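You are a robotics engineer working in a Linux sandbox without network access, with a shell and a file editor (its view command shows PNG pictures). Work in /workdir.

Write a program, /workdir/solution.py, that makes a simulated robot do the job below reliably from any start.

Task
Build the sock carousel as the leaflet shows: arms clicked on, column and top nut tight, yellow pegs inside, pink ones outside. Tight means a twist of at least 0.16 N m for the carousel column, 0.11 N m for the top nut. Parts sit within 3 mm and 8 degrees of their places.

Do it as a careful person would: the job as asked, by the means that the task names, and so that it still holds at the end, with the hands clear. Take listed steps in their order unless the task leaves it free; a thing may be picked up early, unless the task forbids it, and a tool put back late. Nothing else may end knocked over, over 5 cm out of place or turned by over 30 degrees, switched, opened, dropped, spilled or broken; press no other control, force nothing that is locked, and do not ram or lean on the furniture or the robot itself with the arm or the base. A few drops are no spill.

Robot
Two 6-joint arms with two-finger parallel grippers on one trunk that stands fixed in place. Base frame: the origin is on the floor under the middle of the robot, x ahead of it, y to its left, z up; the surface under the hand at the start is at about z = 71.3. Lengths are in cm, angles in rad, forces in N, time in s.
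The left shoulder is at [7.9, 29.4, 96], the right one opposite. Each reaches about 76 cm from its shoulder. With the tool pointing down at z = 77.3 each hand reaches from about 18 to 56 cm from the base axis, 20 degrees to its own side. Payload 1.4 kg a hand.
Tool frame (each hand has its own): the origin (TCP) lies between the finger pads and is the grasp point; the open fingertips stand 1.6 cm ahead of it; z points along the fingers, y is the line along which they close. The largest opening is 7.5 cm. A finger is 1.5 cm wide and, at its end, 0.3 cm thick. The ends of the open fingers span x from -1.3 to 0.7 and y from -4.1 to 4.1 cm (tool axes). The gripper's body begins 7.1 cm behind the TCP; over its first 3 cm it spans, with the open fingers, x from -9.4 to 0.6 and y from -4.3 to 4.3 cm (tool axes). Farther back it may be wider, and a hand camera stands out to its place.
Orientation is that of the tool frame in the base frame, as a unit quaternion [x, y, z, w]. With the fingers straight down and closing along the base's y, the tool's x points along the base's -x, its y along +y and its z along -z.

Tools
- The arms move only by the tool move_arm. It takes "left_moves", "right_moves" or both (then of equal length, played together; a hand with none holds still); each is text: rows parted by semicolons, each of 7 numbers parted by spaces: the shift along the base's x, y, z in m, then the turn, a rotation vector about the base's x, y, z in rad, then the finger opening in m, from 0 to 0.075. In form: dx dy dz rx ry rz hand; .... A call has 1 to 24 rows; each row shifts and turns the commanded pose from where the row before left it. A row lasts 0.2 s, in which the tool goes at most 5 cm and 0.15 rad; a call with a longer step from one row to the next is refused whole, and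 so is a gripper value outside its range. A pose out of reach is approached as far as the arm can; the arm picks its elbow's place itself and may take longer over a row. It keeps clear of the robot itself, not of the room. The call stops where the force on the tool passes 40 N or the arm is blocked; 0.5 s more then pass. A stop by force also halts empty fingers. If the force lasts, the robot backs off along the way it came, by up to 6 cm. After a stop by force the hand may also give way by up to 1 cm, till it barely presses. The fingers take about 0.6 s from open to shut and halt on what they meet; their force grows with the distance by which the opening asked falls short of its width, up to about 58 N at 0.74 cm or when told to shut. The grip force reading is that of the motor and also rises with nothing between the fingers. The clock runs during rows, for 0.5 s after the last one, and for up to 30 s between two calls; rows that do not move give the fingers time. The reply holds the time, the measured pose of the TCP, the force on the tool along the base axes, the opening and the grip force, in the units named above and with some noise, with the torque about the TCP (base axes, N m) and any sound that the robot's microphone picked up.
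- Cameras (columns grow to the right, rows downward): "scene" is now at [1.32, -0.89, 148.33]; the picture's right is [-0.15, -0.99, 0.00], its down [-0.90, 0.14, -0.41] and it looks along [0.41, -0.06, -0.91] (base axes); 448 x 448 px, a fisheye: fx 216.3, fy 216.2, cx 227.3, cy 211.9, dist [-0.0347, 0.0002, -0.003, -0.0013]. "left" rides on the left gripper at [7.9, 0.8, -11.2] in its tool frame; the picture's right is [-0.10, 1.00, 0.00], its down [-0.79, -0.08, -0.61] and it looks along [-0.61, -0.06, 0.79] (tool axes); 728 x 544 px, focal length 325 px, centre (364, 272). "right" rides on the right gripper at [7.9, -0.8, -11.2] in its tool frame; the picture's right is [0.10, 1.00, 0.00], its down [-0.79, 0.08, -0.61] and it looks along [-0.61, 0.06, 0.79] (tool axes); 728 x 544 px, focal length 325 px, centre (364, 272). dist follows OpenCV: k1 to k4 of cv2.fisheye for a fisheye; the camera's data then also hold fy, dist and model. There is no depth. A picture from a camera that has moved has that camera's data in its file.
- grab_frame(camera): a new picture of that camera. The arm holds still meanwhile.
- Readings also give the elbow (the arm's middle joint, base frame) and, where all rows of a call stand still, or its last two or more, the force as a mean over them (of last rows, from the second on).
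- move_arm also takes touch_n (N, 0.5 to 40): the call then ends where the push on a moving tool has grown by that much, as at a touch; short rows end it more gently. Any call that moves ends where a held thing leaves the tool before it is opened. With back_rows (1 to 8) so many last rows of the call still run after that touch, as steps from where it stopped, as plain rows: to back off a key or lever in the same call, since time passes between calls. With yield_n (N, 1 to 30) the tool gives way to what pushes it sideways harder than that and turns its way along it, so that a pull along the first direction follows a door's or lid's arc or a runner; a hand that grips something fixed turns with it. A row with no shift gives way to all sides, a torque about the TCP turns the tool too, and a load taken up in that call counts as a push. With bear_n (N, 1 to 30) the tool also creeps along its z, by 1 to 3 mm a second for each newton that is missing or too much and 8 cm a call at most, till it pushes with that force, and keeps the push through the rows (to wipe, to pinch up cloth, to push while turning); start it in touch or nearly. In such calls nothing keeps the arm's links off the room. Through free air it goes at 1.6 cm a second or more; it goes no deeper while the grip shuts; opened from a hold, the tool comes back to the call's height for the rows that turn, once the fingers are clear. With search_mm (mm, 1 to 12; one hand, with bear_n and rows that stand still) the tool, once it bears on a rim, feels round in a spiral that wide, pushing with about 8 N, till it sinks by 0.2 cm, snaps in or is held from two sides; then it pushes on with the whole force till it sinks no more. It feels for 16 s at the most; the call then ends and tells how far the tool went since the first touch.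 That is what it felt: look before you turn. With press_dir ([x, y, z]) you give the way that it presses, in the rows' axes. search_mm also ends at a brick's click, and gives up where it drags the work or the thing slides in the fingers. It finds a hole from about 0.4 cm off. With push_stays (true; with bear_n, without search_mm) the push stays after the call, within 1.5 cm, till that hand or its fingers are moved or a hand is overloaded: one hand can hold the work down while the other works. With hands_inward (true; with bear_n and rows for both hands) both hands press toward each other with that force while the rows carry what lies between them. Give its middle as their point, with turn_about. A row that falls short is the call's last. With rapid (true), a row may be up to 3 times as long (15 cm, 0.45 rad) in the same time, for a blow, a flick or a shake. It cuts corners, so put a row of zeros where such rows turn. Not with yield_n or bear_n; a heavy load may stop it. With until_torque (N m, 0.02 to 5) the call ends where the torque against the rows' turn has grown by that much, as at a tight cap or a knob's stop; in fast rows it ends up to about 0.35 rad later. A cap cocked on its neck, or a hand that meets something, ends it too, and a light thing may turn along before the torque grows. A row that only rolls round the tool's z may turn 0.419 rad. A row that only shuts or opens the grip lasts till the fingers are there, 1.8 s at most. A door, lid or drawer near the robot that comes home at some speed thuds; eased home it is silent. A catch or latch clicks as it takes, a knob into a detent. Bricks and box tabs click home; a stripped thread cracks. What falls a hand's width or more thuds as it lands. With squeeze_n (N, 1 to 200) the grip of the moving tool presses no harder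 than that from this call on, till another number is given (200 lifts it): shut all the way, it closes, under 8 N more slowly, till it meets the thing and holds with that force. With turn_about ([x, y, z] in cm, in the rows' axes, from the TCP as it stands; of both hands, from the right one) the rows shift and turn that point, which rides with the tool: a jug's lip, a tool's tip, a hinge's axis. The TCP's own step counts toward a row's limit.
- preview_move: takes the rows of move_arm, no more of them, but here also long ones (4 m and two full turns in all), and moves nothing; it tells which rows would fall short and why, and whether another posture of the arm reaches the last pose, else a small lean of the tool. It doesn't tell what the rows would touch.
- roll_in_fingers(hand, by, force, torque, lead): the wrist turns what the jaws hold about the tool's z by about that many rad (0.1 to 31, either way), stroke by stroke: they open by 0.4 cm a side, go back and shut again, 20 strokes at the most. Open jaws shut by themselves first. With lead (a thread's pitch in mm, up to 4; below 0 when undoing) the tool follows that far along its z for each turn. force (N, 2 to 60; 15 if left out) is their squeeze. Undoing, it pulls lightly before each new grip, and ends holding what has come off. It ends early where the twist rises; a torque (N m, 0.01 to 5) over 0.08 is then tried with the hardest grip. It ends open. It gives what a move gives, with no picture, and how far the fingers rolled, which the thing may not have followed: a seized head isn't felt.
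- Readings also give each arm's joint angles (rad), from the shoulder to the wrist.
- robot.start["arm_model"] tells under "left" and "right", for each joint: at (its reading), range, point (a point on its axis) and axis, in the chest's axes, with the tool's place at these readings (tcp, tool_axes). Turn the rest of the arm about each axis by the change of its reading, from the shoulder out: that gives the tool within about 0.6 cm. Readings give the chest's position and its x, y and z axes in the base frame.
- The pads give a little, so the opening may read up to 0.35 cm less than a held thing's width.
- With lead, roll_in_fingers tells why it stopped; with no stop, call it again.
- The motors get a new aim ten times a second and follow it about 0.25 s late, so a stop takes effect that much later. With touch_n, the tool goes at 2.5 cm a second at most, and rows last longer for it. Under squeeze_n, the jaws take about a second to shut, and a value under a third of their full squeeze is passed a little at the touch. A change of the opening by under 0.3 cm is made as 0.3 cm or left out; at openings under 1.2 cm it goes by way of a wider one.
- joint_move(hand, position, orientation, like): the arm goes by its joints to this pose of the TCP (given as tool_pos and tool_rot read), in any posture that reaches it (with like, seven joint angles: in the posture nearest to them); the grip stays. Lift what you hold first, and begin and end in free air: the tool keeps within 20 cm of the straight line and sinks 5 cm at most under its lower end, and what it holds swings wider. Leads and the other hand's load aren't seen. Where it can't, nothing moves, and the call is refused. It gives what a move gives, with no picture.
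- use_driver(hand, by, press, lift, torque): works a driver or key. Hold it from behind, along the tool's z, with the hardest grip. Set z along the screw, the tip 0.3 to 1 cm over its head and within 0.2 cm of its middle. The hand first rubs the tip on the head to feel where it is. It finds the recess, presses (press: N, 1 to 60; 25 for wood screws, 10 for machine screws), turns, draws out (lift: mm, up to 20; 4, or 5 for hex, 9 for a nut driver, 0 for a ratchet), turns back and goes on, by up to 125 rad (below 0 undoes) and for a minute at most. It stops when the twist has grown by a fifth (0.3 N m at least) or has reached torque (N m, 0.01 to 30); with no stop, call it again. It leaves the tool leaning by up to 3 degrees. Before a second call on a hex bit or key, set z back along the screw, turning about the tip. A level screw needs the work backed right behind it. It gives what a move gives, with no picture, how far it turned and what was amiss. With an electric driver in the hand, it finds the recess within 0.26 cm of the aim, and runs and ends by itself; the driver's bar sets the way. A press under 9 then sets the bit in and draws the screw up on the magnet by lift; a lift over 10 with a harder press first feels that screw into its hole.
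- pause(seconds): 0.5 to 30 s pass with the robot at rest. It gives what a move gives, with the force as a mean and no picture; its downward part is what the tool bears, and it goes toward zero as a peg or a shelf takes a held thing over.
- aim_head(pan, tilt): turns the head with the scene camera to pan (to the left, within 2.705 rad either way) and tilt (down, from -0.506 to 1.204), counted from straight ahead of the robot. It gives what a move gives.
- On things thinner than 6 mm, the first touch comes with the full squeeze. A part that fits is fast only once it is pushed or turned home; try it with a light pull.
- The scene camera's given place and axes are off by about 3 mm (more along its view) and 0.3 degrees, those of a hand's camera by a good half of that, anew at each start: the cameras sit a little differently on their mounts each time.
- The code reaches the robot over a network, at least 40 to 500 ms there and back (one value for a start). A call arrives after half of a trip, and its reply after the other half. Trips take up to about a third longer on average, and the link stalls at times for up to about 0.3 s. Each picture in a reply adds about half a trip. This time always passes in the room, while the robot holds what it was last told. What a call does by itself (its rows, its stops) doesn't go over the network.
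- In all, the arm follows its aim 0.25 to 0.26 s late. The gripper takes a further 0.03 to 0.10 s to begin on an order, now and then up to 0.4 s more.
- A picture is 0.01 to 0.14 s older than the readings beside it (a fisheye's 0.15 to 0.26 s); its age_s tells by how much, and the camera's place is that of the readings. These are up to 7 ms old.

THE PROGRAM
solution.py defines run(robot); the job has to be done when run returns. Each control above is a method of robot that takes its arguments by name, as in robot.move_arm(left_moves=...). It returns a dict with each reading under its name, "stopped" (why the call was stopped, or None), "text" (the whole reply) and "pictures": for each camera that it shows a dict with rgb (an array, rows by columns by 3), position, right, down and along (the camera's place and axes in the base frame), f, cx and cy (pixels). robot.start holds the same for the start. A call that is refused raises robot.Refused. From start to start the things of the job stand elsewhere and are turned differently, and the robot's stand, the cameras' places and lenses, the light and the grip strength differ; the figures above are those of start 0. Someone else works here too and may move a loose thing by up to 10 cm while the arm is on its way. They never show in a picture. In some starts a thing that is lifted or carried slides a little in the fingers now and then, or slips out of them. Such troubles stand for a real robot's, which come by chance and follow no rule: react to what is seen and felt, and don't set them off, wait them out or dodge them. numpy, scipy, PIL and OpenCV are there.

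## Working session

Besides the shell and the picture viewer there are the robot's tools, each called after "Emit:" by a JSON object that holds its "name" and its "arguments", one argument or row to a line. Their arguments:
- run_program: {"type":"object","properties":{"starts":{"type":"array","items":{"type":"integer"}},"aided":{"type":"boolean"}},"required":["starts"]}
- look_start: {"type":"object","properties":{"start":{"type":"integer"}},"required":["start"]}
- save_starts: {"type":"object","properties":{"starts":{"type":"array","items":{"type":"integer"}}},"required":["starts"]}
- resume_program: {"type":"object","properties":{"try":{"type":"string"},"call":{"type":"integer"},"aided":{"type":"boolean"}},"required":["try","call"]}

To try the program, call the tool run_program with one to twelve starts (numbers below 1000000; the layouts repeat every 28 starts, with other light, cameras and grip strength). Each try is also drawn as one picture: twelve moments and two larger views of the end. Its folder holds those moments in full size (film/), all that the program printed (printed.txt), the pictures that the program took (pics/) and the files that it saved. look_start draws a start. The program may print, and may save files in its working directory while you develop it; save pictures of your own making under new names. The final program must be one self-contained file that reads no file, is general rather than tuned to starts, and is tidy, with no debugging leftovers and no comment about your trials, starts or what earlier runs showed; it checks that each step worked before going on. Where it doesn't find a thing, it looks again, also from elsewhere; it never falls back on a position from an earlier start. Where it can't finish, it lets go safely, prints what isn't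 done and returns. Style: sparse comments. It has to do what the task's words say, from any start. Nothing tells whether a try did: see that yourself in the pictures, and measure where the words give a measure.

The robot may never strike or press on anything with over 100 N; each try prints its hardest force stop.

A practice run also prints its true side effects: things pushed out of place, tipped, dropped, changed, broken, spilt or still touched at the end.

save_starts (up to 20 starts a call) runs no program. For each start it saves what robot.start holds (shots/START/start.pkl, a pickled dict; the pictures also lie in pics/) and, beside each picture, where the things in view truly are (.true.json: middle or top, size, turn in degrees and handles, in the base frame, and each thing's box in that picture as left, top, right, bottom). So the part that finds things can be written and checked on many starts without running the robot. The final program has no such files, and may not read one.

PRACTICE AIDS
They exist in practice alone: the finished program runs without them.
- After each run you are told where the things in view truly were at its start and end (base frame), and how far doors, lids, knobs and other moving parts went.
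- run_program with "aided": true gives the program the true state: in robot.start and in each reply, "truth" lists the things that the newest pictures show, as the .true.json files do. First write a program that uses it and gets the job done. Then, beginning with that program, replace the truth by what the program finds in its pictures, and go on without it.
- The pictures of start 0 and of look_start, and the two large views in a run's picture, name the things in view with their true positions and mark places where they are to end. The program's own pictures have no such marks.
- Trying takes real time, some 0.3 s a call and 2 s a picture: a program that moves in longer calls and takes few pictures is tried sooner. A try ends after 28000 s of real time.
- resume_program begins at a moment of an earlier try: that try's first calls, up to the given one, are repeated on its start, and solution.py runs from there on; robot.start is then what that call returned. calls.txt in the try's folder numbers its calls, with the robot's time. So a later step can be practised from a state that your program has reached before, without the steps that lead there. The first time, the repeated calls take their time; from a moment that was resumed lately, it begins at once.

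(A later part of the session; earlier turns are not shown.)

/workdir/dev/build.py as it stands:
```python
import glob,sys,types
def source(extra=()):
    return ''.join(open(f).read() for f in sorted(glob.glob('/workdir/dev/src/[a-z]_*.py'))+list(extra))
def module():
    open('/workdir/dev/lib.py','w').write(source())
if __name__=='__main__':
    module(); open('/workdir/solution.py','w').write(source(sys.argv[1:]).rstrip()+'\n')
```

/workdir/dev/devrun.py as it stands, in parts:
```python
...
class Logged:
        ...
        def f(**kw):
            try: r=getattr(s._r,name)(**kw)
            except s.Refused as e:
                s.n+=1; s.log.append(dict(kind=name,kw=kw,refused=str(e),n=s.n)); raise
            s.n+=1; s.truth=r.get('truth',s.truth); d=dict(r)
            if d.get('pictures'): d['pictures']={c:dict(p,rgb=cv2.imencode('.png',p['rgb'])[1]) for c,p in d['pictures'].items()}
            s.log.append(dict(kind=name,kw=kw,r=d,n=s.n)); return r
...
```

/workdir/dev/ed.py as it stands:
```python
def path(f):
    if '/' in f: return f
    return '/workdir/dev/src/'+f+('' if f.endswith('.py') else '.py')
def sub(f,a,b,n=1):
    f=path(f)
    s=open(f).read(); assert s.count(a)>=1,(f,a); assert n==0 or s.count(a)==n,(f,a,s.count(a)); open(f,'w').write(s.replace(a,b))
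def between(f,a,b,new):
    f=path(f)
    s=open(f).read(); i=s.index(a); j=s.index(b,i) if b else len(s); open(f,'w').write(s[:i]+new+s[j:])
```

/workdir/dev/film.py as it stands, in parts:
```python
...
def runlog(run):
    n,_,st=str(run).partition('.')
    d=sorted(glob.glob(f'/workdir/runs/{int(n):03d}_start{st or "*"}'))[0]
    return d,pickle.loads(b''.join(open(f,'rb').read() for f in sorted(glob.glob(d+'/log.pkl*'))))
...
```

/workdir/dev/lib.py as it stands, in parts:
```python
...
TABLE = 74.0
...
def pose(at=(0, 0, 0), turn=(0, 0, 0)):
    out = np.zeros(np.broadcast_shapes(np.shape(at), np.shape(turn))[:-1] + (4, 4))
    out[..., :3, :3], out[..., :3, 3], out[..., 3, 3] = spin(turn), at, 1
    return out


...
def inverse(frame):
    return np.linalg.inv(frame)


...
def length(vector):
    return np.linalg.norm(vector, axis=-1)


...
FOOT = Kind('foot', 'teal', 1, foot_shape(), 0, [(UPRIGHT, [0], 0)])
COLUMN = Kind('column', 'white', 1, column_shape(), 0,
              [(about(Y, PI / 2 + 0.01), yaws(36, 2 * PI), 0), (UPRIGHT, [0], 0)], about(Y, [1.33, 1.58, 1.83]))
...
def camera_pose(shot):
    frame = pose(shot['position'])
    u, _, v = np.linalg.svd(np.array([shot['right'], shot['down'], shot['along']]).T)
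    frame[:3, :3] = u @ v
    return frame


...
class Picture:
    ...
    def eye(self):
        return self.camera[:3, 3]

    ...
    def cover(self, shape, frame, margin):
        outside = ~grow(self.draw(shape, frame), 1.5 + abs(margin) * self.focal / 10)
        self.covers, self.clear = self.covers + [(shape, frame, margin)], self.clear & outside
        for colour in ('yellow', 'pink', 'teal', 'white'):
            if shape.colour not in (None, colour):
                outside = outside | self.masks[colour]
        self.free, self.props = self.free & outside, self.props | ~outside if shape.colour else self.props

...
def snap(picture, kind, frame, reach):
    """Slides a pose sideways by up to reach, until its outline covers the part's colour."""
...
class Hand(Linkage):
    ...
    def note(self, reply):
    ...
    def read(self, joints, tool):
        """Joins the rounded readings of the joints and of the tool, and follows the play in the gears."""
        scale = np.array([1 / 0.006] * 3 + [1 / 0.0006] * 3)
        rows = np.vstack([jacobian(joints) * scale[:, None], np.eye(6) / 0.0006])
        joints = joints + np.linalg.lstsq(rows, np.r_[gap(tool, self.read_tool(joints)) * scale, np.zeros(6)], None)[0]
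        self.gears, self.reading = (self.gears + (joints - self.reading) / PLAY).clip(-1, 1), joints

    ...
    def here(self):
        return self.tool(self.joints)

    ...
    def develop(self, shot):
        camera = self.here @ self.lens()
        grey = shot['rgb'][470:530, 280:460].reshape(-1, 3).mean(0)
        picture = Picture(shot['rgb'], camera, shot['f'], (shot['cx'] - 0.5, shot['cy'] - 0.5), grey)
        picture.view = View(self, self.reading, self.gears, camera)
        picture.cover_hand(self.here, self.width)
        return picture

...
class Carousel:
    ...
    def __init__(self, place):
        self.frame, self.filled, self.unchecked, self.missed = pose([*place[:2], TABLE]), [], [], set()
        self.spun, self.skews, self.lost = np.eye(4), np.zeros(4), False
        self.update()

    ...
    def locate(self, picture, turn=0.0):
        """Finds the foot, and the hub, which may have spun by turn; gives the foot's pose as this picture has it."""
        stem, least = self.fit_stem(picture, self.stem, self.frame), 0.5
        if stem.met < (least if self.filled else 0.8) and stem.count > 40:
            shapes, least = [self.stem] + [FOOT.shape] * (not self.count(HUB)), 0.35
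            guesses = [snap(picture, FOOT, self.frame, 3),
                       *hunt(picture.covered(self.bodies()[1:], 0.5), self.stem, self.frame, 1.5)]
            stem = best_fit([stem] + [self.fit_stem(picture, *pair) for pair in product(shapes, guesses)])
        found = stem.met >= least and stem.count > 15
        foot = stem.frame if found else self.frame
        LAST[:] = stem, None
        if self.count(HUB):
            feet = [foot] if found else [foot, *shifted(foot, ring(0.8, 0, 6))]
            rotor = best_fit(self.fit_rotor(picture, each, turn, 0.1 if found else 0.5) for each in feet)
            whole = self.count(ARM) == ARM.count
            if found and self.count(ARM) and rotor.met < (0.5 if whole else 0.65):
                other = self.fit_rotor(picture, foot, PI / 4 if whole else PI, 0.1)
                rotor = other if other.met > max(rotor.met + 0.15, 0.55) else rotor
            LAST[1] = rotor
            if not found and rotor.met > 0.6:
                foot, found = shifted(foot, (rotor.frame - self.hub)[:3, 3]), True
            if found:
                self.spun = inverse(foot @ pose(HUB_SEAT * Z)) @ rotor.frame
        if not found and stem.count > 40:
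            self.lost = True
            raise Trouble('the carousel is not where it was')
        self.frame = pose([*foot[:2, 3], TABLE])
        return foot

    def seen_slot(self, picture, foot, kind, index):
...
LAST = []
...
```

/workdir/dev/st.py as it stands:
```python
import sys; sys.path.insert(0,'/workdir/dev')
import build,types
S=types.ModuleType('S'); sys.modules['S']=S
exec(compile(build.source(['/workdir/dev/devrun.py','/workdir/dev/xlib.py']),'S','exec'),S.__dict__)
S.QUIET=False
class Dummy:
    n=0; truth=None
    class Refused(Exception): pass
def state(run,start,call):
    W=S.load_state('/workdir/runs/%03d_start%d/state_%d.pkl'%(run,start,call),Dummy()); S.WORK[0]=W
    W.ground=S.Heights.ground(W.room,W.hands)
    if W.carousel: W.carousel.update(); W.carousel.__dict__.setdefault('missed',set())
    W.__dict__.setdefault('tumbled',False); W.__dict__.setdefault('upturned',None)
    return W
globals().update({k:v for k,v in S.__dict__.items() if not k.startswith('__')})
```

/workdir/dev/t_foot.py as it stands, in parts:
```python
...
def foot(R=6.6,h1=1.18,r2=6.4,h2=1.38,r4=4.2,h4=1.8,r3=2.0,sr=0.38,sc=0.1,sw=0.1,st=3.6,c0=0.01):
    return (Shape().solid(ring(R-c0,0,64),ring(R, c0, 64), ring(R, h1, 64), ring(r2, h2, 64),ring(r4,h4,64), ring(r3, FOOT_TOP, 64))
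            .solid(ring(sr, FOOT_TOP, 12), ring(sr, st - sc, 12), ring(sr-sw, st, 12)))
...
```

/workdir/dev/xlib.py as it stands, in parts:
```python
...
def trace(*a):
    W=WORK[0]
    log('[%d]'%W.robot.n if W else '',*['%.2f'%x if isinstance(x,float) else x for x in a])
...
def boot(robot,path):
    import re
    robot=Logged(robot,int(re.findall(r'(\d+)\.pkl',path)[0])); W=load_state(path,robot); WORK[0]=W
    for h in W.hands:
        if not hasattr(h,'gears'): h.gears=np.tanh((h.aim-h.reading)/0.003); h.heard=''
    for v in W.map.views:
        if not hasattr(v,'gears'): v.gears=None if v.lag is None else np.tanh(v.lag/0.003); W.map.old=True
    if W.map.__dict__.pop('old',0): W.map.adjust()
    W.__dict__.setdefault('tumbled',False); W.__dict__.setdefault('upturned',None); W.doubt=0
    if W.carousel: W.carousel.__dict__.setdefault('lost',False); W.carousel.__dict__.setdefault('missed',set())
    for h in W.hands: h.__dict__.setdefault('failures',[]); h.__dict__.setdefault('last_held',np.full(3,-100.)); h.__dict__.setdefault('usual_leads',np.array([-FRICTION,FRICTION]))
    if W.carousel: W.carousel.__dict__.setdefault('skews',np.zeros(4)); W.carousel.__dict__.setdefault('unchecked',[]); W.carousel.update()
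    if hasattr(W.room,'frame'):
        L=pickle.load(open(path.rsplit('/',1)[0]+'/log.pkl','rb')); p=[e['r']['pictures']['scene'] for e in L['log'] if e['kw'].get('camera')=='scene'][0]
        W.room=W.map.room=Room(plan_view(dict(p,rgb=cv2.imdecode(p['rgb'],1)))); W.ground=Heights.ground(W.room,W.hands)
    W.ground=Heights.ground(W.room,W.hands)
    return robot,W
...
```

```bash
cd /workdir && cat > dev/footseq.py <<'E'
"""replays the looks at the bare foot while the column is put on"""
import sys,re,glob
from st import *
import st,film
S=st.S; S.trace=lambda *a:None
for spec in sys.argv[1:]:
    spec,_,src=spec.partition('@'); run,start=map(int,spec.split('.')); src=int(src or run)
    d,L=film.runlog(spec); want=[int(n) for n in re.findall(r'\[(\d+)\] met .*ERR column',open(d+'/trace.txt').read())]
    states=[int(re.findall(r'(\d+)\.pkl',f)[0]) for f in glob.glob('/workdir/runs/%03d_start%d/state_*.pkl'%(src,start))]
    s0=max(s for s in states if s<want[0]); W=state(src,start,s0); C=W.carousel; out=[]
    for e in L['log']:
        if e['n']<=s0 or e['n']>want[-1] or 'r' not in e: continue
        for h in W.hands:
            if h.name+'_moves' in e['kw'] or e['kw'].get('hand')==h.name: h.note(e['r'])
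            if e['n'] in want and e['kw'].get('camera')==h.name:
                shot=film.dec(e['r']['pictures'][h.name]); h.read(h.reading,camera_pose(shot)@inverse(h.mount)); pic=h.develop(shot)
                col=[t for t in e['r']['truth'] if 'column' in t['name']]; f=[t for t in e['r']['truth'] if 'foot' in t['name']]
                pic.cover(COLUMN.shape,pose(np.r_[h.here[:2,3],col[0]['foot_top_z'][0]]),0.3) if col else 0
                try: foot=C.locate(pic)
                except Trouble: out.append('lost'); continue
                out.append('%.2f/%.1f'%(S.LAST[0].met,length(foot[:2,3]-f[0]['centre'][:2]) if f else -1))
    print(spec,*out,flush=True)
E
dev/py dev/footseq.py 93.143 94.143@93
cat > /tmp/e.py <<'E'
from ed import *
sub('h_build',"guesses = [snap(picture, FOOT, self.frame, 3),","guesses = [self.frame @ self.drift, snap(picture, FOOT, self.frame, 3),")
sub('h_build',"        self.frame = pose([*foot[:2, 3], TABLE])\n","        self.frame = pose([*foot[:2, 3], TABLE])\n        self.drift = inverse(self.frame) @ foot\n")
sub('h_build',"self.spun, self.skews, self.lost = np.eye(4), np.zeros(4), False","self.spun, self.drift, self.skews, self.lost = np.eye(4), np.eye(4), np.zeros(4), False")
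E
dev/py /tmp/e.py; sed -i "s/W.carousel.__dict__.setdefault('missed',set())/W.carousel.__dict__.setdefault('missed',set()); W.carousel.__dict__.setdefault('drift',S.np.eye(4))/" dev/st.py;  sed -i "s/W.carousel.__dict__.setdefault('missed',set())/W.carousel.__dict__.setdefault('missed',set()); W.carousel.__dict__.setdefault('drift',np.eye(4))/" dev/xlib.py
dev/py dev/footseq.py 93.143 94.143@93
```

```text
93.143 0.50/0.7 0.90/0.9 0.88/0.9 0.88/0.8 0.80/0.9 0.84/0.9 0.81/0.5 0.89/0.9 0.84/0.8 0.83/0.9 0.88/0.9 0.85/0.8 0.84/0.8 0.91/0.8 0.85/0.8 0.85/0.9 0.86/0.9 0.59/1.5 0.84/0.8 0.80/0.9 0.78/0.9 0.75/0.9 0.78/1.0 0.83/0.9 0.84/0.9 0.84/0.9 0.80/1.0 0.78/1.1 0.88/0.9 0.79/0.9 0.84/0.8 0.78/0.9 0.79/0.9 0.81/0.7 0.84/0.8 0.81/0.9 0.81/0.8 0.83/0.8 0.81/0.9
94.143 0.60/1.4 0.88/0.9 0.67/1.4 0.90/0.9 0.88/0.9 0.79/0.5 0.83/0.9 0.80/0.9 0.53/0.6 0.52/0.9 0.58/0.7 0.64/1.1 0.63/1.1 0.55/2.1 0.60/3.3 0.67/2.2 0.64/2.7 0.63/2.6 0.61/2.8 0.62/3.6 0.60/4.3 0.58/4.5 0.55/4.7 0.58/5.3 0.62/5.0 0.55/5.7 0.62/5.2 0.68/4.7 0.66/4.5
93.143 0.50/0.7 0.90/0.9 0.92/0.9 0.89/0.8 0.81/0.9 0.84/0.9 0.83/0.8 0.90/0.9 0.87/0.8 0.86/0.9 0.91/0.9 0.85/0.8 0.84/0.8 0.92/0.8 0.89/0.8 0.86/0.9 0.87/0.9 0.81/0.9 0.80/0.8 0.81/0.8 0.78/0.9 0.77/0.9 0.79/0.8 0.85/0.9 0.84/0.9 0.83/0.9 0.83/1.0 0.81/0.9 0.89/0.9 0.79/0.9 0.85/0.8 0.78/0.9 0.81/0.9 0.81/0.7 0.84/0.8 0.83/0.9 0.82/0.8 0.82/0.9 0.85/0.9
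94.143 0.60/1.4 0.88/0.9 0.86/0.8 0.92/0.9 0.88/0.9 0.92/0.8 0.87/0.9 0.86/0.9 0.87/0.8 0.89/0.8 0.89/0.9 0.72/0.8 0.88/0.9 0.86/0.9 0.83/0.8 0.89/0.8 0.84/1.0 0.70/0.9 0.84/0.9 0.86/0.9 0.84/0.9 0.82/0.8 0.88/0.9 0.78/0.8 0.75/0.9 0.91/0.9 0.84/0.9 0.89/0.9 0.87/1.0
```

```bash
cd /workdir && cat > /tmp/e.py <<'E'
from ed import *
sub('h_build',"        if stem.met < (least if self.filled else 0.8) and stem.count > 40:\n","""        # from low down, a bare foot also half matches what stands behind it
        good = least if self.filled else 0.8
        if stem.met < good and stem.count > 40:
""")
sub('h_build',"        self.frame = pose([*foot[:2, 3], TABLE])\n        self.drift","        if self.filled or stem.met >= good:\n            self.frame = pose([*foot[:2, 3], TABLE])\n        self.drift")
E
dev/py /tmp/e.py; (dev/py dev/footseq.py 93.143 94.143@93 93.139 93.140 93.141 93.142 93.144 93.145 93.146 93.147 93.148 93.149 93.150 > /tmp/a.txt & dev/py dev/footseq.py 92.123 92.126 92.128 92.129 92.130 92.132 92.133 92.134 92.135 92.136 92.137 92.138 > /tmp/b.txt; wait); cat /tmp/a.txt /tmp/b.txt; grep -n "def follow_foot" -A22 dev/src/g_job.py
```

```text
93.143 0.50/0.7 0.89/0.9 0.92/0.9 0.88/0.8 0.81/0.9 0.84/0.9 0.83/0.8 0.90/0.9 0.88/0.8 0.87/0.9 0.90/0.9 0.85/0.8 0.85/0.8 0.91/0.8 0.86/0.8 0.86/0.9 0.87/0.9 0.82/0.9 0.78/0.8 0.85/1.0 0.79/0.9 0.78/0.9 0.76/0.9 0.85/0.9 0.84/0.9 0.83/0.9 0.83/1.0 0.77/1.0 0.89/1.0 0.79/0.9 0.85/0.8 0.77/0.9 0.80/0.9 0.80/0.7 0.83/0.8 0.82/0.9 0.84/0.8 0.82/0.9 0.86/0.9
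94.143 0.60/1.4 0.90/0.9 0.87/0.8 0.94/0.9 0.88/0.9 0.92/0.8 0.83/0.9 0.85/0.9 0.87/0.8 0.89/0.8 0.89/0.9 0.72/0.8 0.86/0.8 0.86/0.9 0.83/0.8 0.89/0.8 0.87/1.0 0.69/0.9 0.83/1.0 0.85/0.9 0.83/0.9 0.81/0.8 0.88/0.9 0.78/0.8 0.74/0.9 0.82/0.8 0.84/0.9 0.89/0.9 0.87/1.0
93.139 0.90/1.0 0.90/1.0 0.92/1.1 0.90/1.1 0.91/1.0
93.140 0.92/0.2 0.90/0.1 0.89/0.2 0.89/0.2 0.92/0.1 0.73/0.1
93.141 0.85/0.2 0.81/0.3 0.81/0.3 0.84/0.4
93.142 0.92/0.4 0.95/0.4 0.95/0.5 0.84/0.4
93.144 0.90/0.7 0.90/0.6 0.95/0.7 0.89/0.7
93.145 0.72/0.3 0.84/0.3 0.82/0.2 0.84/0.2 0.72/0.3
93.146 0.98/0.3 0.98/0.3 0.98/0.3 0.97/0.3 0.98/0.3
93.147 0.93/0.6 0.87/0.5 0.88/0.4 0.87/0.5 0.88/0.4
93.148 0.86/0.2 0.86/0.4 0.84/0.3 0.84/0.3 0.82/0.3 0.84/0.4 0.84/0.3 0.84/0.3 0.82/0.3 0.80/0.3 0.81/0.3
93.149 0.85/0.1 0.88/0.3 0.89/0.3 0.89/0.4
93.150 0.91/0.5 0.85/0.7 0.92/0.5 0.82/0.7 0.89/0.6 0.89/0.6
92.123 0.89/0.3 0.91/0.3 0.85/0.3
92.126 0.93/0.2 0.95/0.1 0.93/0.1 0.90/0.2
92.128 0.88/0.4 0.93/0.4 0.92/0.4 0.97/0.4 0.93/0.4 0.95/0.4 0.95/0.4 0.93/0.5 0.93/0.4 0.95/0.5 0.95/0.4 0.89/0.4
92.129 0.71/0.4 0.91/0.5 0.86/0.5 0.82/0.5 0.91/0.4 0.84/0.5 0.85/0.4 0.91/0.4 0.94/0.5 0.86/0.4 0.90/0.4 0.89/0.4 0.86/0.4
92.130 0.98/0.3 0.96/0.4 0.98/0.4 0.98/0.4
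92.132 0.82/1.0 0.81/1.0 0.88/1.0 0.86/1.0 0.87/1.0 0.86/1.0 0.83/1.0 0.82/1.0 0.85/1.0 0.84/1.0 0.81/1.0 0.86/1.0 0.87/1.1 0.80/1.0 0.85/1.0 0.87/1.1
92.133 0.98/0.4 0.93/0.3 0.88/0.2 0.86/0.3 0.97/0.3 0.88/0.2
92.134 0.76/0.0 0.81/0.1 0.80/0.2 0.93/0.2
92.135 0.88/0.4 0.98/0.4 0.97/0.3 0.92/0.3 0.91/0.4
92.136 0.90/0.2 0.95/0.2 0.98/0.2 0.98/0.0
92.137 0.98/0.6 0.94/0.6 0.95/0.6 0.98/0.6 0.95/0.6 0.92/0.6 0.85/0.7
92.138 0.88/0.3 0.92/0.2 0.98/0.2 0.95/0.3 0.93/0.4
30:    def follow_foot(self):
31-        """Finds the foot or the peg block again if the head sees bare table where it stood; tells whether the foot
32-        has been moved."""
33-        def bare(kind, frame):
34-            return plan.masks['table'][grow(plan.draw(kind.shape, frame), -5)].mean()
35-        plan, foot = self.overview(), self.carousel.frame
36-        for block in self.map.sure(BLOCK):
37-            if bare(BLOCK, block.frame) > 0.06:
38-                self.map.put(BLOCK, snap(plan, BLOCK, block.frame, 11), 0.6, block)
39-        if bare(FOOT, foot) > 0.12:
40-            self.carousel.frame = snap(plan, FOOT, foot, 13)
41-        return length((self.carousel.frame - foot)[:3, 3]) > 1.5
42-
43-    def loose(self, kind):
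44-        return kind.count - (self.carousel.count(kind) if self.carousel else 0)
45-
46-    @staticmethod
47-    def parking(hand):
48-        return PARKED * [hand.side, 1, 1, 1, 1, 1]
49-
50-    def heights(self, *without, spin=0.0):
51-        def bulk(part):
52-            unsteady = part.kind in PEGS.values() and part.upright and part.frame[2, 3] < TABLE + 0.3
```

```bash
cd /workdir && dev/go && cp -r dev/src dev/src095
```

```text
(no output)
```

Emit:
{"name": "run_program", "arguments": {
  "starts": [151,152,153,154,155,156,157,158,159,160,161,162],
  "aided": true
}}

```text
start 151: the program ran to its end; ended at 1419 s after 964 calls; force stops 0; side effects: none; picture: runs/095_start151/film.png
truly, at the start (base frame, cm): weighted carousel foot middle [26.4, 16.9, 75.8], turned -35.0 degrees; carousel hub middle [70.5, -4.0, 75.1], turned -40.0 degrees; carousel arm middle [25.4, -1.4, 74.5], turned -43.0 degrees; carousel arm middle [33.6, 1.6, 74.5], turned -31.0 degrees; carousel arm middle [44.6, 6.6, 74.5], turned -47.0 degrees; carousel arm middle [38.8, 23.6, 74.5], turned -33.0 degrees; yellow sock peg middle [40.7, -2.7, 76.6], turned 0.0 degrees; yellow sock peg middle [46.0, -22.4, 76.6], turned 103.0 degrees; yellow sock peg middle [55.0, -11.3, 76.6], turned 58.0 degrees; pink sock peg middle [48.8, -18.0, 76.6], turned 118.0 degrees; pink sock peg middle [61.5, -1.0, 76.6], turned -108.0 degrees; pink sock peg middle [39.1, 14.1, 76.6], turned 63.0 degrees; pink sock peg middle [55.3, -16.2, 76.6], turned 44.0 degrees; carousel column middle [49.6, 14.6, 75.6], turned -11.0 degrees; top nut middle [57.2, 2.9, 75.0], turned -121.0 degrees; carousel leaflet middle [55.4, 28.5, 87.3], turned -45.0 degrees
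truly, at the end (base frame, cm): weighted carousel foot middle [28.3, 17.1, 75.8], turned -35.0 degrees; carousel arm middle [31.9, 21.9, 86.4], turned 53.0 degrees; carousel arm middle [33.2, 13.6, 86.4], turned -36.0 degrees; carousel arm middle [24.8, 12.3, 86.4], turned -126.0 degrees; carousel arm middle [23.5, 20.6, 86.4], turned 145.0 degrees; yellow sock peg middle [33.1, 13.6, 85.6], turned 143.0 degrees; yellow sock peg middle [23.5, 20.6, 85.6], turned -36.0 degrees; yellow sock peg middle [31.9, 21.9, 85.6], turned 53.0 degrees; pink sock peg middle [20.4, 22.8, 85.6], turned -36.0 degrees; pink sock peg middle [34.2, 24.9, 85.6], turned -127.0 degrees; pink sock peg middle [36.1, 11.5, 85.6], turned 143.0 degrees; top nut middle [28.3, 17.1, 88.0], turned -122.0 degrees; thumb nut middle [15.2, 48.4, 74.7], turned 135.0 degrees; spacer sleeve middle [19.8, 53.0, 76.3], turned -45.0 degrees; crank grip middle [17.0, 37.5, 75.7], turned 135.0 degrees; thumb nut middle [19.3, 44.3, 74.7], turned 135.0 degrees

start 152: the program ran to its end; ended at 1912 s after 975 calls; force stops 0; side effects: none; picture: runs/095_start152/film.png
truly, at the start (base frame, cm): weighted carousel foot middle [31.2, 19.4, 75.8], turned -52.0 degrees; carousel hub middle [56.7, 4.2, 75.1], turned -25.0 degrees; carousel arm middle [34.8, -3.0, 74.5], turned -32.0 degrees; carousel arm middle [61.6, -22.4, 74.5], turned 156.0 degrees; carousel arm middle [40.6, 2.2, 74.5], turned -38.0 degrees; carousel arm middle [46.5, 2.2, 74.5], turned -44.0 degrees; yellow sock peg middle [61.5, -11.7, 76.6], turned -99.0 degrees; yellow sock peg middle [48.9, -5.6, 76.6], turned -93.0 degrees; yellow sock peg middle [71.9, 3.7, 76.6], turned -62.0 degrees; yellow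 sock peg middle [44.1, -5.0, 76.6], turned -125.0 degrees; pink sock peg middle [22.8, 4.0, 76.6], turned 27.0 degrees; pink sock peg middle [48.6, 8.4, 76.6], turned -110.0 degrees; pink sock peg middle [45.9, 13.8, 76.6], turned 20.0 degrees; pink sock peg middle [24.9, 8.7, 76.6], turned -132.0 degrees; carousel column middle [51.1, 12.7, 79.9], turned 133.0 degrees; top nut middle [64.4, -2.6, 75.0], turned 66.0 degrees
truly, at the end (base frame, cm): weighted carousel foot middle [31.2, 19.4, 75.8], turned -52.0 degrees; carousel hub middle [31.2, 19.3, 85.8], turned 32.0 degrees; carousel arm middle [28.0, 24.4, 86.4], turned 123.0 degrees; carousel arm middle [34.4, 14.3, 86.4], turned -57.0 degrees; carousel arm middle [36.1, 22.6, 86.4], turned 34.0 degrees; carousel arm middle [26.1, 16.1, 86.4], turned -147.0 degrees; yellow sock peg middle [36.1, 22.6, 85.6], turned -146.0 degrees; yellow sock peg middle [34.4, 14.3, 85.6], turned -57.0 degrees; yellow sock peg middle [28.0, 24.4, 85.6], turned -57.0 degrees; yellow sock peg middle [26.2, 16.1, 85.6], turned -148.0 degrees; pink sock peg middle [26.0, 27.5, 85.6], turned -58.0 degrees; pink sock peg middle [39.2, 24.7, 85.6], turned 34.0 degrees; pink sock peg middle [36.4, 11.2, 85.6], turned -57.0 degrees; pink sock peg middle [23.0, 14.2, 85.6], turned -147.0 degrees; carousel column middle [31.2, 19.4, 82.1], turned 60.0 degrees; top nut middle [31.2, 19.4, 88.0], turned 90.0 degrees
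Trying again: the hub is not where it was
Trying again: the yellow peg is not where it was
Trying again: the pink peg does not come in line

start 153: the program ran to its end; ended at 1237 s after 821 calls; force stops 0; side effects: none; picture: runs/095_start153/film.png
truly, at the start (base frame, cm): weighted carousel foot middle [28.0, 23.6, 75.8], turned -50.0 degrees; carousel hub middle [52.8, 8.1, 75.1], turned -39.0 degrees; carousel arm middle [27.5, 6.3, 74.5], turned -39.0 degrees; carousel arm middle [60.9, -11.0, 74.5], turned 12.0 degrees; carousel arm middle [38.9, 0.2, 74.5], turned -43.0 degrees; carousel arm middle [42.0, 7.1, 74.5], turned -44.0 degrees; yellow sock peg middle [48.9, 2.9, 76.6], turned 14.0 degrees; yellow sock peg middle [47.9, -21.2, 76.6], turned -40.0 degrees; yellow sock peg middle [40.7, -19.1, 76.6], turned 25.0 degrees; yellow sock peg middle [33.2, 12.2, 76.6], turned 35.0 degrees; pink sock peg middle [33.7, 5.9, 76.6], turned -164.0 degrees; pink sock peg middle [26.6, -3.1, 76.6], turned -32.0 degrees; pink sock peg middle [56.2, 2.8, 76.6], turned -169.0 degrees; pink sock peg middle [71.2, 4.2, 76.6], turned 65.0 degrees; carousel column middle [42.7, 16.1, 75.6], turned 107.0 degrees; top nut middle [64.5, -1.9, 75.0], turned -46.0 degrees
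truly, at the end (base frame, cm): weighted carousel foot middle [28.0, 23.6, 75.8], turned -50.0 degrees; carousel hub middle [28.1, 23.7, 85.8], turned -47.0 degrees; carousel arm middle [23.7, 19.6, 86.4], turned -138.0 degrees; carousel arm middle [24.1, 28.1, 86.4], turned 132.0 degrees; carousel arm middle [32.1, 19.3, 86.4], turned -47.0 degrees; carousel arm middle [32.5, 27.7, 86.4], turned 42.0 degrees; yellow sock peg middle [32.5, 27.7, 85.6], turned 42.0 degrees; yellow sock peg middle [32.1, 19.3, 85.6], turned 132.0 degrees; yellow sock peg middle [23.7, 19.7, 85.6], turned 42.0 degrees; yellow sock peg middle [24.1, 28.1, 85.6], turned 132.0 degrees; pink sock peg middle [35.2, 30.1, 85.6], turned -139.0 degrees; pink sock peg middle [21.0, 17.2, 85.6], turned -138.0 degrees; pink sock peg middle [21.6, 30.8, 85.6], turned 132.0 degrees; carousel column middle [28.0, 23.6, 82.1], turned -74.0 degrees; top nut middle [28.0, 23.6, 88.0], turned -29.0 degrees; spacer sleeve middle [19.8, 53.0, 76.3], turned -45.0 degrees

start 154: the program ran to its end; ended at 1413 s after 896 calls; force stops 0; side effects: none; picture: runs/095_start154/film.png
truly, at the start (base frame, cm): weighted carousel foot middle [46.6, 6.4, 75.8], turned -81.0 degrees; carousel hub middle [58.1, -21.3, 75.1], turned 166.0 degrees; carousel arm middle [35.7, -16.8, 74.5], turned -92.0 degrees; carousel arm middle [40.9, -15.4, 74.5], turned -99.0 degrees; carousel arm middle [45.4, -17.0, 74.5], turned -86.0 degrees; carousel arm middle [49.7, -16.5, 74.5], turned -82.0 degrees; yellow sock peg middle [55.5, -46.3, 76.6], turned 5.0 degrees; yellow sock peg middle [41.2, -42.5, 76.6], turned 136.0 degrees; yellow sock peg middle [33.1, -7.9, 76.6], turned -19.0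 degrees; yellow sock peg middle [31.7, -16.7, 76.6], turned 178.0 degrees; pink sock peg middle [54.5, -29.5, 76.6], turned 105.0 degrees; pink sock peg middle [64.4, -42.4, 76.6], turned 50.0 degrees; pink sock peg middle [32.3, -1.7, 76.6], turned 60.0 degrees; pink sock peg middle [39.8, -7.3, 76.6], turned -169.0 degrees; carousel column middle [55.4, -7.4, 75.6], turned 8.0 degrees; top nut middle [73.6, -38.1, 75.0], turned 130.0 degrees
truly, at the end (base frame, cm): weighted carousel foot middle [46.5, 6.3, 75.8], turned -83.0 degrees; carousel hub middle [46.5, 6.4, 85.8], turned 157.0 degrees; carousel arm middle [48.8, 11.9, 86.4], turned 68.0 degrees; carousel arm middle [44.3, 0.8, 86.4], turned -111.0 degrees; carousel arm middle [41.1, 8.8, 86.4], turned 155.0 degrees; carousel arm middle [52.0, 4.1, 86.4], turned -22.0 degrees; yellow sock peg middle [41.1, 8.8, 85.6], turned 154.0 degrees; yellow sock peg middle [52.0, 4.1, 85.6], turned -23.0 degrees; yellow sock peg middle [44.3, 0.9, 85.6], turned 69.0 degrees; yellow sock peg middle [48.8, 11.9, 85.6], turned 68.0 degrees; pink sock peg middle [37.8, 10.4, 85.6], turned 154.0 degrees; pink sock peg middle [42.9, -2.6, 85.6], turned 68.0 degrees; pink sock peg middle [50.1, 15.3, 85.6], turned -113.0 degrees; pink sock peg middle [55.4, 2.7, 85.6], turned 158.0 degrees; carousel column middle [46.5, 6.3, 82.1], turned -178.0 degrees; top nut middle [46.5, 6.3, 88.0], turned -163.0 degrees
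Trying again: the pink peg is not where it was

start 155: the program ran to its end; ended at 1280 s after 811 calls; force stops 0; side effects: none; picture: runs/095_start155/film.png
truly, at the start (base frame, cm): weighted carousel foot middle [35.2, 22.9, 75.8], turned -81.0 degrees; carousel hub middle [60.0, 6.7, 75.1], turned -46.0 degrees; carousel arm middle [41.5, -8.6, 74.5], turned -107.0 degrees; carousel arm middle [36.4, 4.2, 74.5], turned 127.0 degrees; carousel arm middle [47.4, 0.7, 74.5], turned 130.0 degrees; carousel arm middle [49.4, 7.0, 74.5], turned -47.0 degrees; yellow sock peg middle [47.4, 15.5, 76.6], turned -94.0 degrees; yellow sock peg middle [57.0, 15.4, 76.6], turned 11.0 degrees; yellow sock peg middle [54.7, 11.1, 76.6], turned -52.0 degrees; pink sock peg middle [61.2, -20.8, 76.6], turned 35.0 degrees; pink sock peg middle [54.9, -22.9, 76.6], turned -23.0 degrees; pink sock peg middle [50.7, -19.8, 76.6], turned 146.0 degrees; pink sock peg middle [29.2, 3.7, 76.6], turned -154.0 degrees; carousel column middle [71.0, -7.6, 75.6], turned 81.0 degrees; top nut middle [65.4, 1.0, 75.0], turned 125.0 degrees; sock middle [45.8, -56.7, 71.8], its own corners (two of the hem, then the upper outer ends) [[63.6, -49.3, 72.2], [43.0, -48.2, 71.5], [30.5, -69.5, 71.6], [37.8, -72.9, 71.7]], the middle of its top edge [49.7, -53.3, 71.5], 100% lying open
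truly, at the end (base frame, cm): weighted carousel foot middle [35.6, 22.6, 75.8], turned -77.0 degrees; carousel hub middle [35.6, 22.6, 85.8], turned -121.0 degrees; carousel arm middle [32.5, 17.5, 86.4], turned -121.0 degrees; carousel arm middle [40.7, 19.4, 86.4], turned -33.0 degrees; carousel arm middle [38.6, 27.8, 86.4], turned 60.0 degrees; carousel arm middle [30.5, 25.6, 86.4], turned 150.0 degrees; yellow sock peg middle [30.5, 25.6, 85.6], turned 151.0 degrees; yellow sock peg middle [32.5, 17.5, 85.6], turned -121.0 degrees; yellow sock peg middle [40.6, 19.4, 85.6], turned -33.0 degrees; yellow sock peg middle [38.6, 27.7, 85.6], turned -119.0 degrees; pink sock peg middle [40.5, 31.0, 85.6], turned -120.0 degrees; pink sock peg middle [43.7, 17.4, 85.6], turned 147.0 degrees; pink sock peg middle [27.3, 27.5, 85.6], turned -31.0 degrees; carousel column middle [35.6, 22.6, 82.1], turned -122.0 degrees; top nut middle [35.6, 22.6, 88.0], turned 121.0 degrees; thumb nut middle [22.3, 48.4, 74.7], turned 135.0 degrees

start 156: the program ran to its end; ended at 1424 s after 963 calls; force stops 0; side effects: none; picture: runs/095_start156/film.png
truly, at the start (base frame, cm): weighted carousel foot middle [34.1, 19.3, 75.8], turned -40.0 degrees; carousel hub middle [66.0, -17.7, 75.1], turned 162.0 degrees; carousel arm middle [29.0, -6.2, 74.5], turned 125.0 degrees; carousel arm middle [43.3, -3.0, 74.5], turned 165.0 degrees; carousel arm middle [60.2, 0.8, 74.5], turned 26.0 degrees; carousel arm middle [44.0, 5.2, 74.5], turned -51.0 degrees; yellow sock peg middle [59.9, -13.6, 76.6], turned 132.0 degrees; yellow sock peg middle [39.7, -8.8, 76.6], turned -60.0 degrees; yellow sock peg middle [49.9, 10.7, 76.6], turned -27.0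 degrees; yellow sock peg middle [53.5, 13.4, 76.6], turned -44.0 degrees; pink sock peg middle [35.6, -3.6, 76.6], turned 68.0 degrees; pink sock peg middle [35.0, 3.2, 76.6], turned 143.0 degrees; pink sock peg middle [66.0, -1.0, 76.6], turned 70.0 degrees; pink sock peg middle [44.2, 14.8, 76.6], turned -118.0 degrees; carousel column middle [23.0, 6.6, 75.6], turned 139.0 degrees; top nut middle [73.9, -7.9, 75.0], turned -27.0 degrees
truly, at the end (base frame, cm): weighted carousel foot middle [34.3, 18.7, 75.8], turned -35.0 degrees; carousel hub middle [34.3, 18.7, 85.8], turned -147.0 degrees; carousel arm middle [29.3, 15.4, 86.4], turned -146.0 degrees; carousel arm middle [31.1, 23.7, 86.4], turned 123.0 degrees; carousel arm middle [39.3, 21.9, 86.4], turned 33.0 degrees; carousel arm middle [37.5, 13.7, 86.4], turned -58.0 degrees; yellow sock peg middle [29.4, 15.4, 85.6], turned -146.0 degrees; yellow sock peg middle [37.5, 13.7, 85.6], turned -58.0 degrees; yellow sock peg middle [31.1, 23.7, 85.6], turned -56.0 degrees; yellow sock peg middle [39.3, 21.9, 85.6], turned 34.0 degrees; pink sock peg middle [26.3, 13.3, 85.6], turned 35.0 degrees; pink sock peg middle [29.1, 26.8, 85.6], turned 124.0 degrees; pink sock peg middle [42.5, 23.9, 85.7], turned 34.0 degrees; pink sock peg middle [39.4, 10.6, 85.6], turned -58.0 degrees; carousel column middle [34.3, 18.7, 82.2], turned 168.0 degrees; top nut middle [34.3, 18.7, 88.0], turned -10.0 degrees

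start 157: the program ran to its end; ended at 1146 s after 782 calls; force stops 0; side effects: none; picture: runs/095_start157/film.png
truly, at the start (base frame, cm): weighted carousel foot middle [34.3, -4.1, 75.8], turned -78.0 degrees; carousel hub middle [26.1, -52.7, 75.1], turned -47.0 degrees; carousel arm middle [19.7, -22.3, 74.5], turned 93.0 degrees; carousel arm middle [23.9, -24.7, 74.5], turned -96.0 degrees; carousel arm middle [30.3, -20.8, 74.5], turned -79.0 degrees; yellow sock peg middle [43.0, -37.6, 76.6], turned -106.0 degrees; yellow sock peg middle [38.1, -39.3, 76.6], turned 163.0 degrees; yellow sock peg middle [21.1, -2.5, 76.6], turned 67.0 degrees; yellow sock peg middle [52.4, -51.8, 76.6], turned 14.0 degrees; pink sock peg middle [18.2, -30.5, 76.6], turned -177.0 degrees; pink sock peg middle [53.3, -47.8, 76.6], turned -28.0 degrees; pink sock peg middle [34.8, -33.4, 76.6], turned -172.0 degrees; pink sock peg middle [32.9, -50.9, 76.6], turned 12.0 degrees; carousel column middle [41.0, -19.6, 75.6], turned -36.0 degrees; top nut middle [42.5, -31.2, 75.0], turned -97.0 degrees; peg block middle [25.2, -38.3, 75.2], turned -86.0 degrees
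truly, at the end (base frame, cm): weighted carousel foot middle [34.2, -4.2, 75.8], turned -78.0 degrees; carousel hub middle [34.3, -4.2, 85.8], turned 15.0 degrees; carousel arm middle [40.0, -2.6, 86.4], turned 16.0 degrees; carousel arm middle [28.5, -5.6, 86.4], turned -166.0 degrees; carousel arm middle [36.0, -9.9, 86.4], turned -73.0 degrees; carousel arm middle [32.8, 1.6, 86.4], turned 103.0 degrees; yellow sock peg middle [36.0, -9.9, 85.6], turned -74.0 degrees; yellow sock peg middle [40.0, -2.6, 85.6], turned -164.0 degrees; yellow sock peg middle [28.5, -5.6, 85.6], turned 13.0 degrees; yellow sock peg middle [32.8, 1.6, 85.6], turned 103.0 degrees; pink sock peg middle [32.0, 5.2, 85.6], turned 104.0 degrees; pink sock peg middle [43.6, -1.6, 85.7], turned 15.0 degrees; pink sock peg middle [37.1, -13.4, 85.6], turned -74.0 degrees; pink sock peg middle [24.9, -6.5, 85.6], turned 13.0 degrees; carousel column middle [34.2, -4.2, 82.1], turned -169.0 degrees; top nut middle [34.2, -4.2, 88.0], turned 18.0 degrees

start 158: the program ran to its end; ended at 1682 s after 958 calls; force stops 0; side effects: none; picture: runs/095_start158/film.png
truly, at the start (base frame, cm): weighted carousel foot middle [27.9, 24.0, 75.8], turned -109.0 degrees; carousel hub middle [55.3, -15.0, 75.1], turned -74.0 degrees; carousel arm middle [30.2, -4.7, 74.5], turned 0.0 degrees; carousel arm middle [33.6, 1.3, 74.5], turned -44.0 degrees; carousel arm middle [38.8, 3.6, 74.5], turned -41.0 degrees; carousel arm middle [38.7, 12.3, 74.5], turned -56.0 degrees; yellow sock peg middle [61.9, -1.9, 76.6], turned -108.0 degrees; yellow sock peg middle [35.7, -10.4, 76.6], turned 140.0 degrees; yellow sock peg middle [46.1, 2.0, 76.6], turned -149.0 degrees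; yellow sock peg middle [44.3, 14.9, 76.6], turned -130.0 degrees; pink sock peg middle [24.2, 1.7, 76.6], turned 67.0 degrees; pink sock peg middle [53.9, -23.5, 76.6], turned 68.0 degrees; pink sock peg middle [33.4, 10.5, 76.6], turned -56.0 degrees; pink sock peg middle [46.4, 11.4, 76.6], turned 42.0 degrees; carousel column middle [54.0, 5.1, 75.6], turned -2.0 degrees; top nut middle [68.0, -4.7, 75.0], turned -13.0 degrees
truly, at the end (base frame, cm): weighted carousel foot middle [27.9, 24.0, 75.8], turned -109.0 degrees; carousel hub middle [28.0, 24.0, 85.8], turned 136.0 degrees; carousel arm middle [23.8, 19.7, 86.4], turned -135.0 degrees; carousel arm middle [32.1, 28.3, 86.4], turned 46.0 degrees; carousel arm middle [23.7, 28.2, 86.4], turned 135.0 degrees; carousel arm middle [32.3, 19.9, 86.4], turned -43.0 degrees; yellow sock peg middle [23.8, 19.8, 85.6], turned -135.0 degrees; yellow sock peg middle [23.7, 28.2, 85.6], turned -44.0 degrees; yellow sock peg middle [32.1, 28.3, 85.6], turned -133.0 degrees; yellow sock peg middle [32.3, 19.9, 85.6], turned -42.0 degrees; pink sock peg middle [21.1, 30.7, 85.6], turned 136.0 degrees; pink sock peg middle [21.2, 17.2, 85.6], turned 46.0 degrees; pink sock peg middle [35.0, 17.4, 85.6], turned -43.0 degrees; pink sock peg middle [34.6, 31.0, 85.6], turned 46.0 degrees; carousel column middle [27.9, 24.0, 82.1], turned 150.0 degrees; top nut middle [27.9, 24.0, 88.0], turned 81.0 degrees
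Trying again: the nut is not where it was
Trying again: the fingers do not get round the nut
Trying again: the pink peg is not where it was

start 159: the program ran to its end; ended at 1679 s after 999 calls; force stops 0; side effects: none; picture: runs/095_start159/film.png
truly, at the start (base frame, cm): weighted carousel foot middle [37.2, 22.4, 75.8], turned -28.0 degrees; carousel hub middle [59.9, 6.8, 75.1], turned -40.0 degrees; carousel arm middle [40.7, -6.7, 74.5], turned -58.0 degrees; carousel arm middle [43.4, 0.7, 74.5], turned -47.0 degrees; carousel arm middle [51.8, 16.2, 74.5], turned -46.0 degrees; carousel arm middle [46.7, 4.9, 74.5], turned 140.0 degrees; yellow sock peg middle [65.7, 3.1, 76.6], turned -159.0 degrees; yellow sock peg middle [64.8, -18.7, 76.6], turned -14.0 degrees; yellow sock peg middle [67.5, -4.8, 76.6], turned -127.0 degrees; yellow sock peg middle [45.3, -17.2, 76.6], turned -170.0 degrees; pink sock peg middle [62.4, -15.1, 76.6], turned -146.0 degrees; pink sock peg middle [45.6, 12.2, 76.6], turned 6.0 degrees; pink sock peg middle [54.7, -19.0, 76.6], turned 97.0 degrees; pink sock peg middle [49.3, -4.4, 76.6], turned 142.0 degrees; carousel column middle [33.1, 3.1, 75.6], turned -113.0 degrees; top nut middle [73.6, -2.3, 75.0], turned -66.0 degrees
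truly, at the end (base frame, cm): weighted carousel foot middle [37.2, 22.4, 75.8], turned -28.0 degrees; carousel hub middle [37.2, 22.4, 85.8], turned 38.0 degrees; carousel arm middle [33.6, 27.1, 86.4], turned 127.0 degrees; carousel arm middle [41.9, 26.1, 86.4], turned 39.0 degrees; carousel arm middle [40.9, 17.7, 86.4], turned -51.0 degrees; carousel arm middle [32.4, 18.8, 86.4], turned -143.0 degrees; yellow sock peg middle [33.6, 27.2, 85.6], turned -52.0 degrees; yellow sock peg middle [41.9, 26.1, 85.6], turned -142.0 degrees; yellow sock peg middle [32.5, 18.8, 85.6], turned 37.0 degrees; yellow sock peg middle [40.9, 17.7, 85.6], turned -52.0 degrees; pink sock peg middle [44.8, 28.4, 85.6], turned 39.0 degrees; pink sock peg middle [43.2, 14.9, 85.6], turned 129.0 degrees; pink sock peg middle [29.5, 16.6, 85.6], turned 36.0 degrees; pink sock peg middle [31.4, 30.1, 85.6], turned -52.0 degrees; carousel column middle [37.2, 22.4, 82.1], turned -99.0 degrees; top nut middle [37.2, 22.4, 88.0], turned -57.0 degrees

start 160: the program ran to its end; ended at 1507 s after 902 calls; force stops 0; side effects: none; picture: runs/095_start160/film.png
truly, at the start (base frame, cm): weighted carousel foot middle [32.2, 23.9, 75.8], turned -66.0 degrees; carousel hub middle [55.3, 11.5, 75.1], turned 93.0 degrees; carousel arm middle [32.7, 1.6, 74.5], turned 179.0 degrees; carousel arm middle [72.1, -1.7, 74.5], turned -66.0 degrees; carousel arm middle [42.5, 7.1, 74.5], turned -44.0 degrees; carousel arm middle [41.2, 3.7, 74.5], turned -42.0 degrees; yellow sock peg middle [61.6, 4.9, 76.6], turned -96.0 degrees; yellow sock peg middle [65.9, 7.3, 76.6], turned -172.0 degrees; yellow sock peg middle [39.4, -9.3, 76.6], turned -77.0 degrees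; yellow sock peg middle [48.2, 17.3, 76.6], turned 10.0 degrees; pink sock peg middle [63.2, 10.0, 76.6], turned -118.0 degrees; pink sock peg middle [46.6, 21.7, 76.6], turned -35.0 degrees; pink sock peg middle [29.5, 7.9, 76.6], turned -123.0 degrees; pink sock peg middle [40.2, -3.8, 76.6], turned 139.0 degrees; carousel column middle [43.8, 12.7, 75.6], turned -54.0 degrees; top nut middle [58.4, -17.2, 75.0], turned -22.0 degrees
truly, at the end (base frame, cm): weighted carousel foot middle [32.3, 23.9, 75.8], turned -65.0 degrees; carousel hub middle [32.4, 23.9, 85.8], turned 42.0 degrees; carousel arm middle [28.3, 28.2, 86.4], turned 133.0 degrees; carousel arm middle [36.8, 27.8, 86.4], turned 41.0 degrees; carousel arm middle [36.3, 19.4, 86.4], turned -49.0 degrees; carousel arm middle [28.0, 19.8, 86.4], turned -136.0 degrees; yellow sock peg middle [36.3, 19.4, 85.6], turned 132.0 degrees; yellow sock peg middle [28.0, 19.8, 85.6], turned -136.0 degrees; yellow sock peg middle [36.8, 27.8, 85.6], turned 42.0 degrees; yellow sock peg middle [28.3, 28.2, 85.6], turned -45.0 degrees; pink sock peg middle [25.8, 30.9, 85.6], turned 135.0 degrees; pink sock peg middle [39.6, 30.2, 85.6], turned 42.0 degrees; pink sock peg middle [25.4, 17.2, 85.6], turned -136.0 degrees; pink sock peg middle [38.7, 16.6, 85.6], turned 130.0 degrees; carousel column middle [32.3, 23.9, 82.1], turned -130.0 degrees; top nut middle [32.3, 23.9, 88.0], turned 36.0 degrees

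start 161: the program ran to its end; ended at 1406 s after 865 calls; force stops 0; side effects: none; picture: runs/095_start161/film.png
truly, at the start (base frame, cm): weighted carousel foot middle [38.0, 16.8, 75.8], turned -156.0 degrees; carousel hub middle [60.1, -0.2, 75.1], turned -29.0 degrees; carousel arm middle [33.5, -1.9, 74.5], turned 31.0 degrees; carousel arm middle [41.2, -6.4, 74.5], turned 133.0 degrees; carousel arm middle [45.8, -2.4, 74.5], turned -42.0 degrees; carousel arm middle [49.7, -0.9, 74.5], turned -43.0 degrees; yellow sock peg middle [54.3, 9.3, 76.6], turned -135.0 degrees; yellow sock peg middle [68.4, -12.5, 76.6], turned -97.0 degrees; yellow sock peg middle [35.7, -7.9, 76.6], turned -100.0 degrees; yellow sock peg middle [38.1, -15.3, 76.6], turned 51.0 degrees; pink sock peg middle [58.3, -26.2, 76.6], turned 13.0 degrees; pink sock peg middle [36.3, -12.3, 76.6], turned -142.0 degrees; pink sock peg middle [25.9, 5.8, 76.6], turned -135.0 degrees; carousel column middle [50.8, 5.7, 75.6], turned 131.0 degrees; top nut middle [66.8, -6.1, 75.0], turned 140.0 degrees; crank grip middle [24.0, 30.4, 75.7], turned 135.0 degrees
truly, at the end (base frame, cm): weighted carousel foot middle [38.0, 16.8, 75.8], turned -156.0 degrees; carousel hub middle [38.0, 16.8, 85.8], turned -22.0 degrees; carousel arm middle [40.3, 22.3, 86.4], turned 67.0 degrees; carousel arm middle [35.9, 11.2, 86.4], turned -111.0 degrees; carousel arm middle [43.6, 14.6, 86.4], turned -22.0 degrees; carousel arm middle [32.5, 19.0, 86.4], turned 159.0 degrees; yellow sock peg middle [43.6, 14.6, 85.6], turned 159.0 degrees; yellow sock peg middle [40.3, 22.3, 85.6], turned -110.0 degrees; yellow sock peg middle [32.5, 19.0, 85.6], turned -21.0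 degrees; yellow sock peg middle [35.9, 11.3, 85.6], turned 69.0 degrees; pink sock peg middle [34.6, 7.8, 85.6], turned 69.0 degrees; pink sock peg middle [29.1, 20.3, 85.6], turned 159.0 degrees; pink sock peg middle [47.0, 13.2, 85.6], turned -21.0 degrees; carousel column middle [38.0, 16.8, 82.1], turned 81.0 degrees; top nut middle [38.0, 16.8, 88.0], turned -155.0 degrees; winch leaflet middle [25.4, 63.5, 88.7], turned -45.0 degrees
Trying again: the pink peg is not where it was
Trying again: the pink peg is not held as it should be

start 162: the program ran to its end; ended at 1736 s after 931 calls; force stops 0; side effects: none; picture: runs/095_start162/film.png
truly, at the start (base frame, cm): weighted carousel foot middle [35.2, 18.7, 75.8], turned -56.0 degrees; carousel hub middle [63.7, 5.9, 75.1], turned 51.0 degrees; carousel arm middle [42.1, -9.0, 74.5], turned -22.0 degrees; carousel arm middle [46.6, -3.6, 74.5], turned -54.0 degrees; carousel arm middle [47.8, 1.6, 74.5], turned -42.0 degrees; carousel arm middle [47.5, 8.9, 74.5], turned -46.0 degrees; yellow sock peg middle [55.8, -16.4, 77.2], turned 130.0 degrees; yellow sock peg middle [39.7, 3.7, 76.6], turned 158.0 degrees; yellow sock peg middle [53.7, -22.3, 76.6], turned 140.0 degrees; yellow sock peg middle [69.3, 2.5, 76.6], turned -168.0 degrees; pink sock peg middle [45.7, 27.1, 76.6], turned 137.0 degrees; pink sock peg middle [26.6, 9.5, 76.6], turned -93.0 degrees; pink sock peg middle [55.9, 3.2, 76.6], turned 178.0 degrees; carousel column middle [56.4, 14.6, 75.6], turned 172.0 degrees; top nut middle [69.9, -15.0, 75.0], turned 105.0 degrees; crank grip middle [27.6, 33.9, 75.7], turned 135.0 degrees
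truly, at the end (base frame, cm): weighted carousel foot middle [35.3, 18.7, 75.8], turned -56.0 degrees; carousel hub middle [35.3, 18.7, 85.8], turned 135.0 degrees; carousel arm middle [31.1, 14.4, 86.4], turned -134.0 degrees; carousel arm middle [39.6, 14.5, 86.4], turned -44.0 degrees; carousel arm middle [39.5, 23.0, 86.4], turned 47.0 degrees; carousel arm middle [31.1, 22.9, 86.4], turned 135.0 degrees; yellow sock peg middle [39.4, 23.0, 85.6], turned 45.0 degrees; yellow sock peg middle [31.2, 14.4, 85.6], turned -133.0 degrees; yellow sock peg middle [39.6, 14.5, 85.6], turned -45.0 degrees; yellow sock peg middle [31.1, 22.9, 85.6], turned -44.0 degrees; pink sock peg middle [28.6, 11.8, 85.6], turned -134.0 degrees; pink sock peg middle [42.0, 25.6, 85.6], turned -133.0 degrees; pink sock peg middle [42.2, 11.9, 85.6], turned 135.0 degrees; pink sock peg middle [28.4, 25.5, 85.6], turned -45.0 degrees; carousel column middle [35.3, 18.7, 82.1], turned 165.0 degrees; top nut middle [35.3, 18.7, 88.0], turned 177.0 degrees
```

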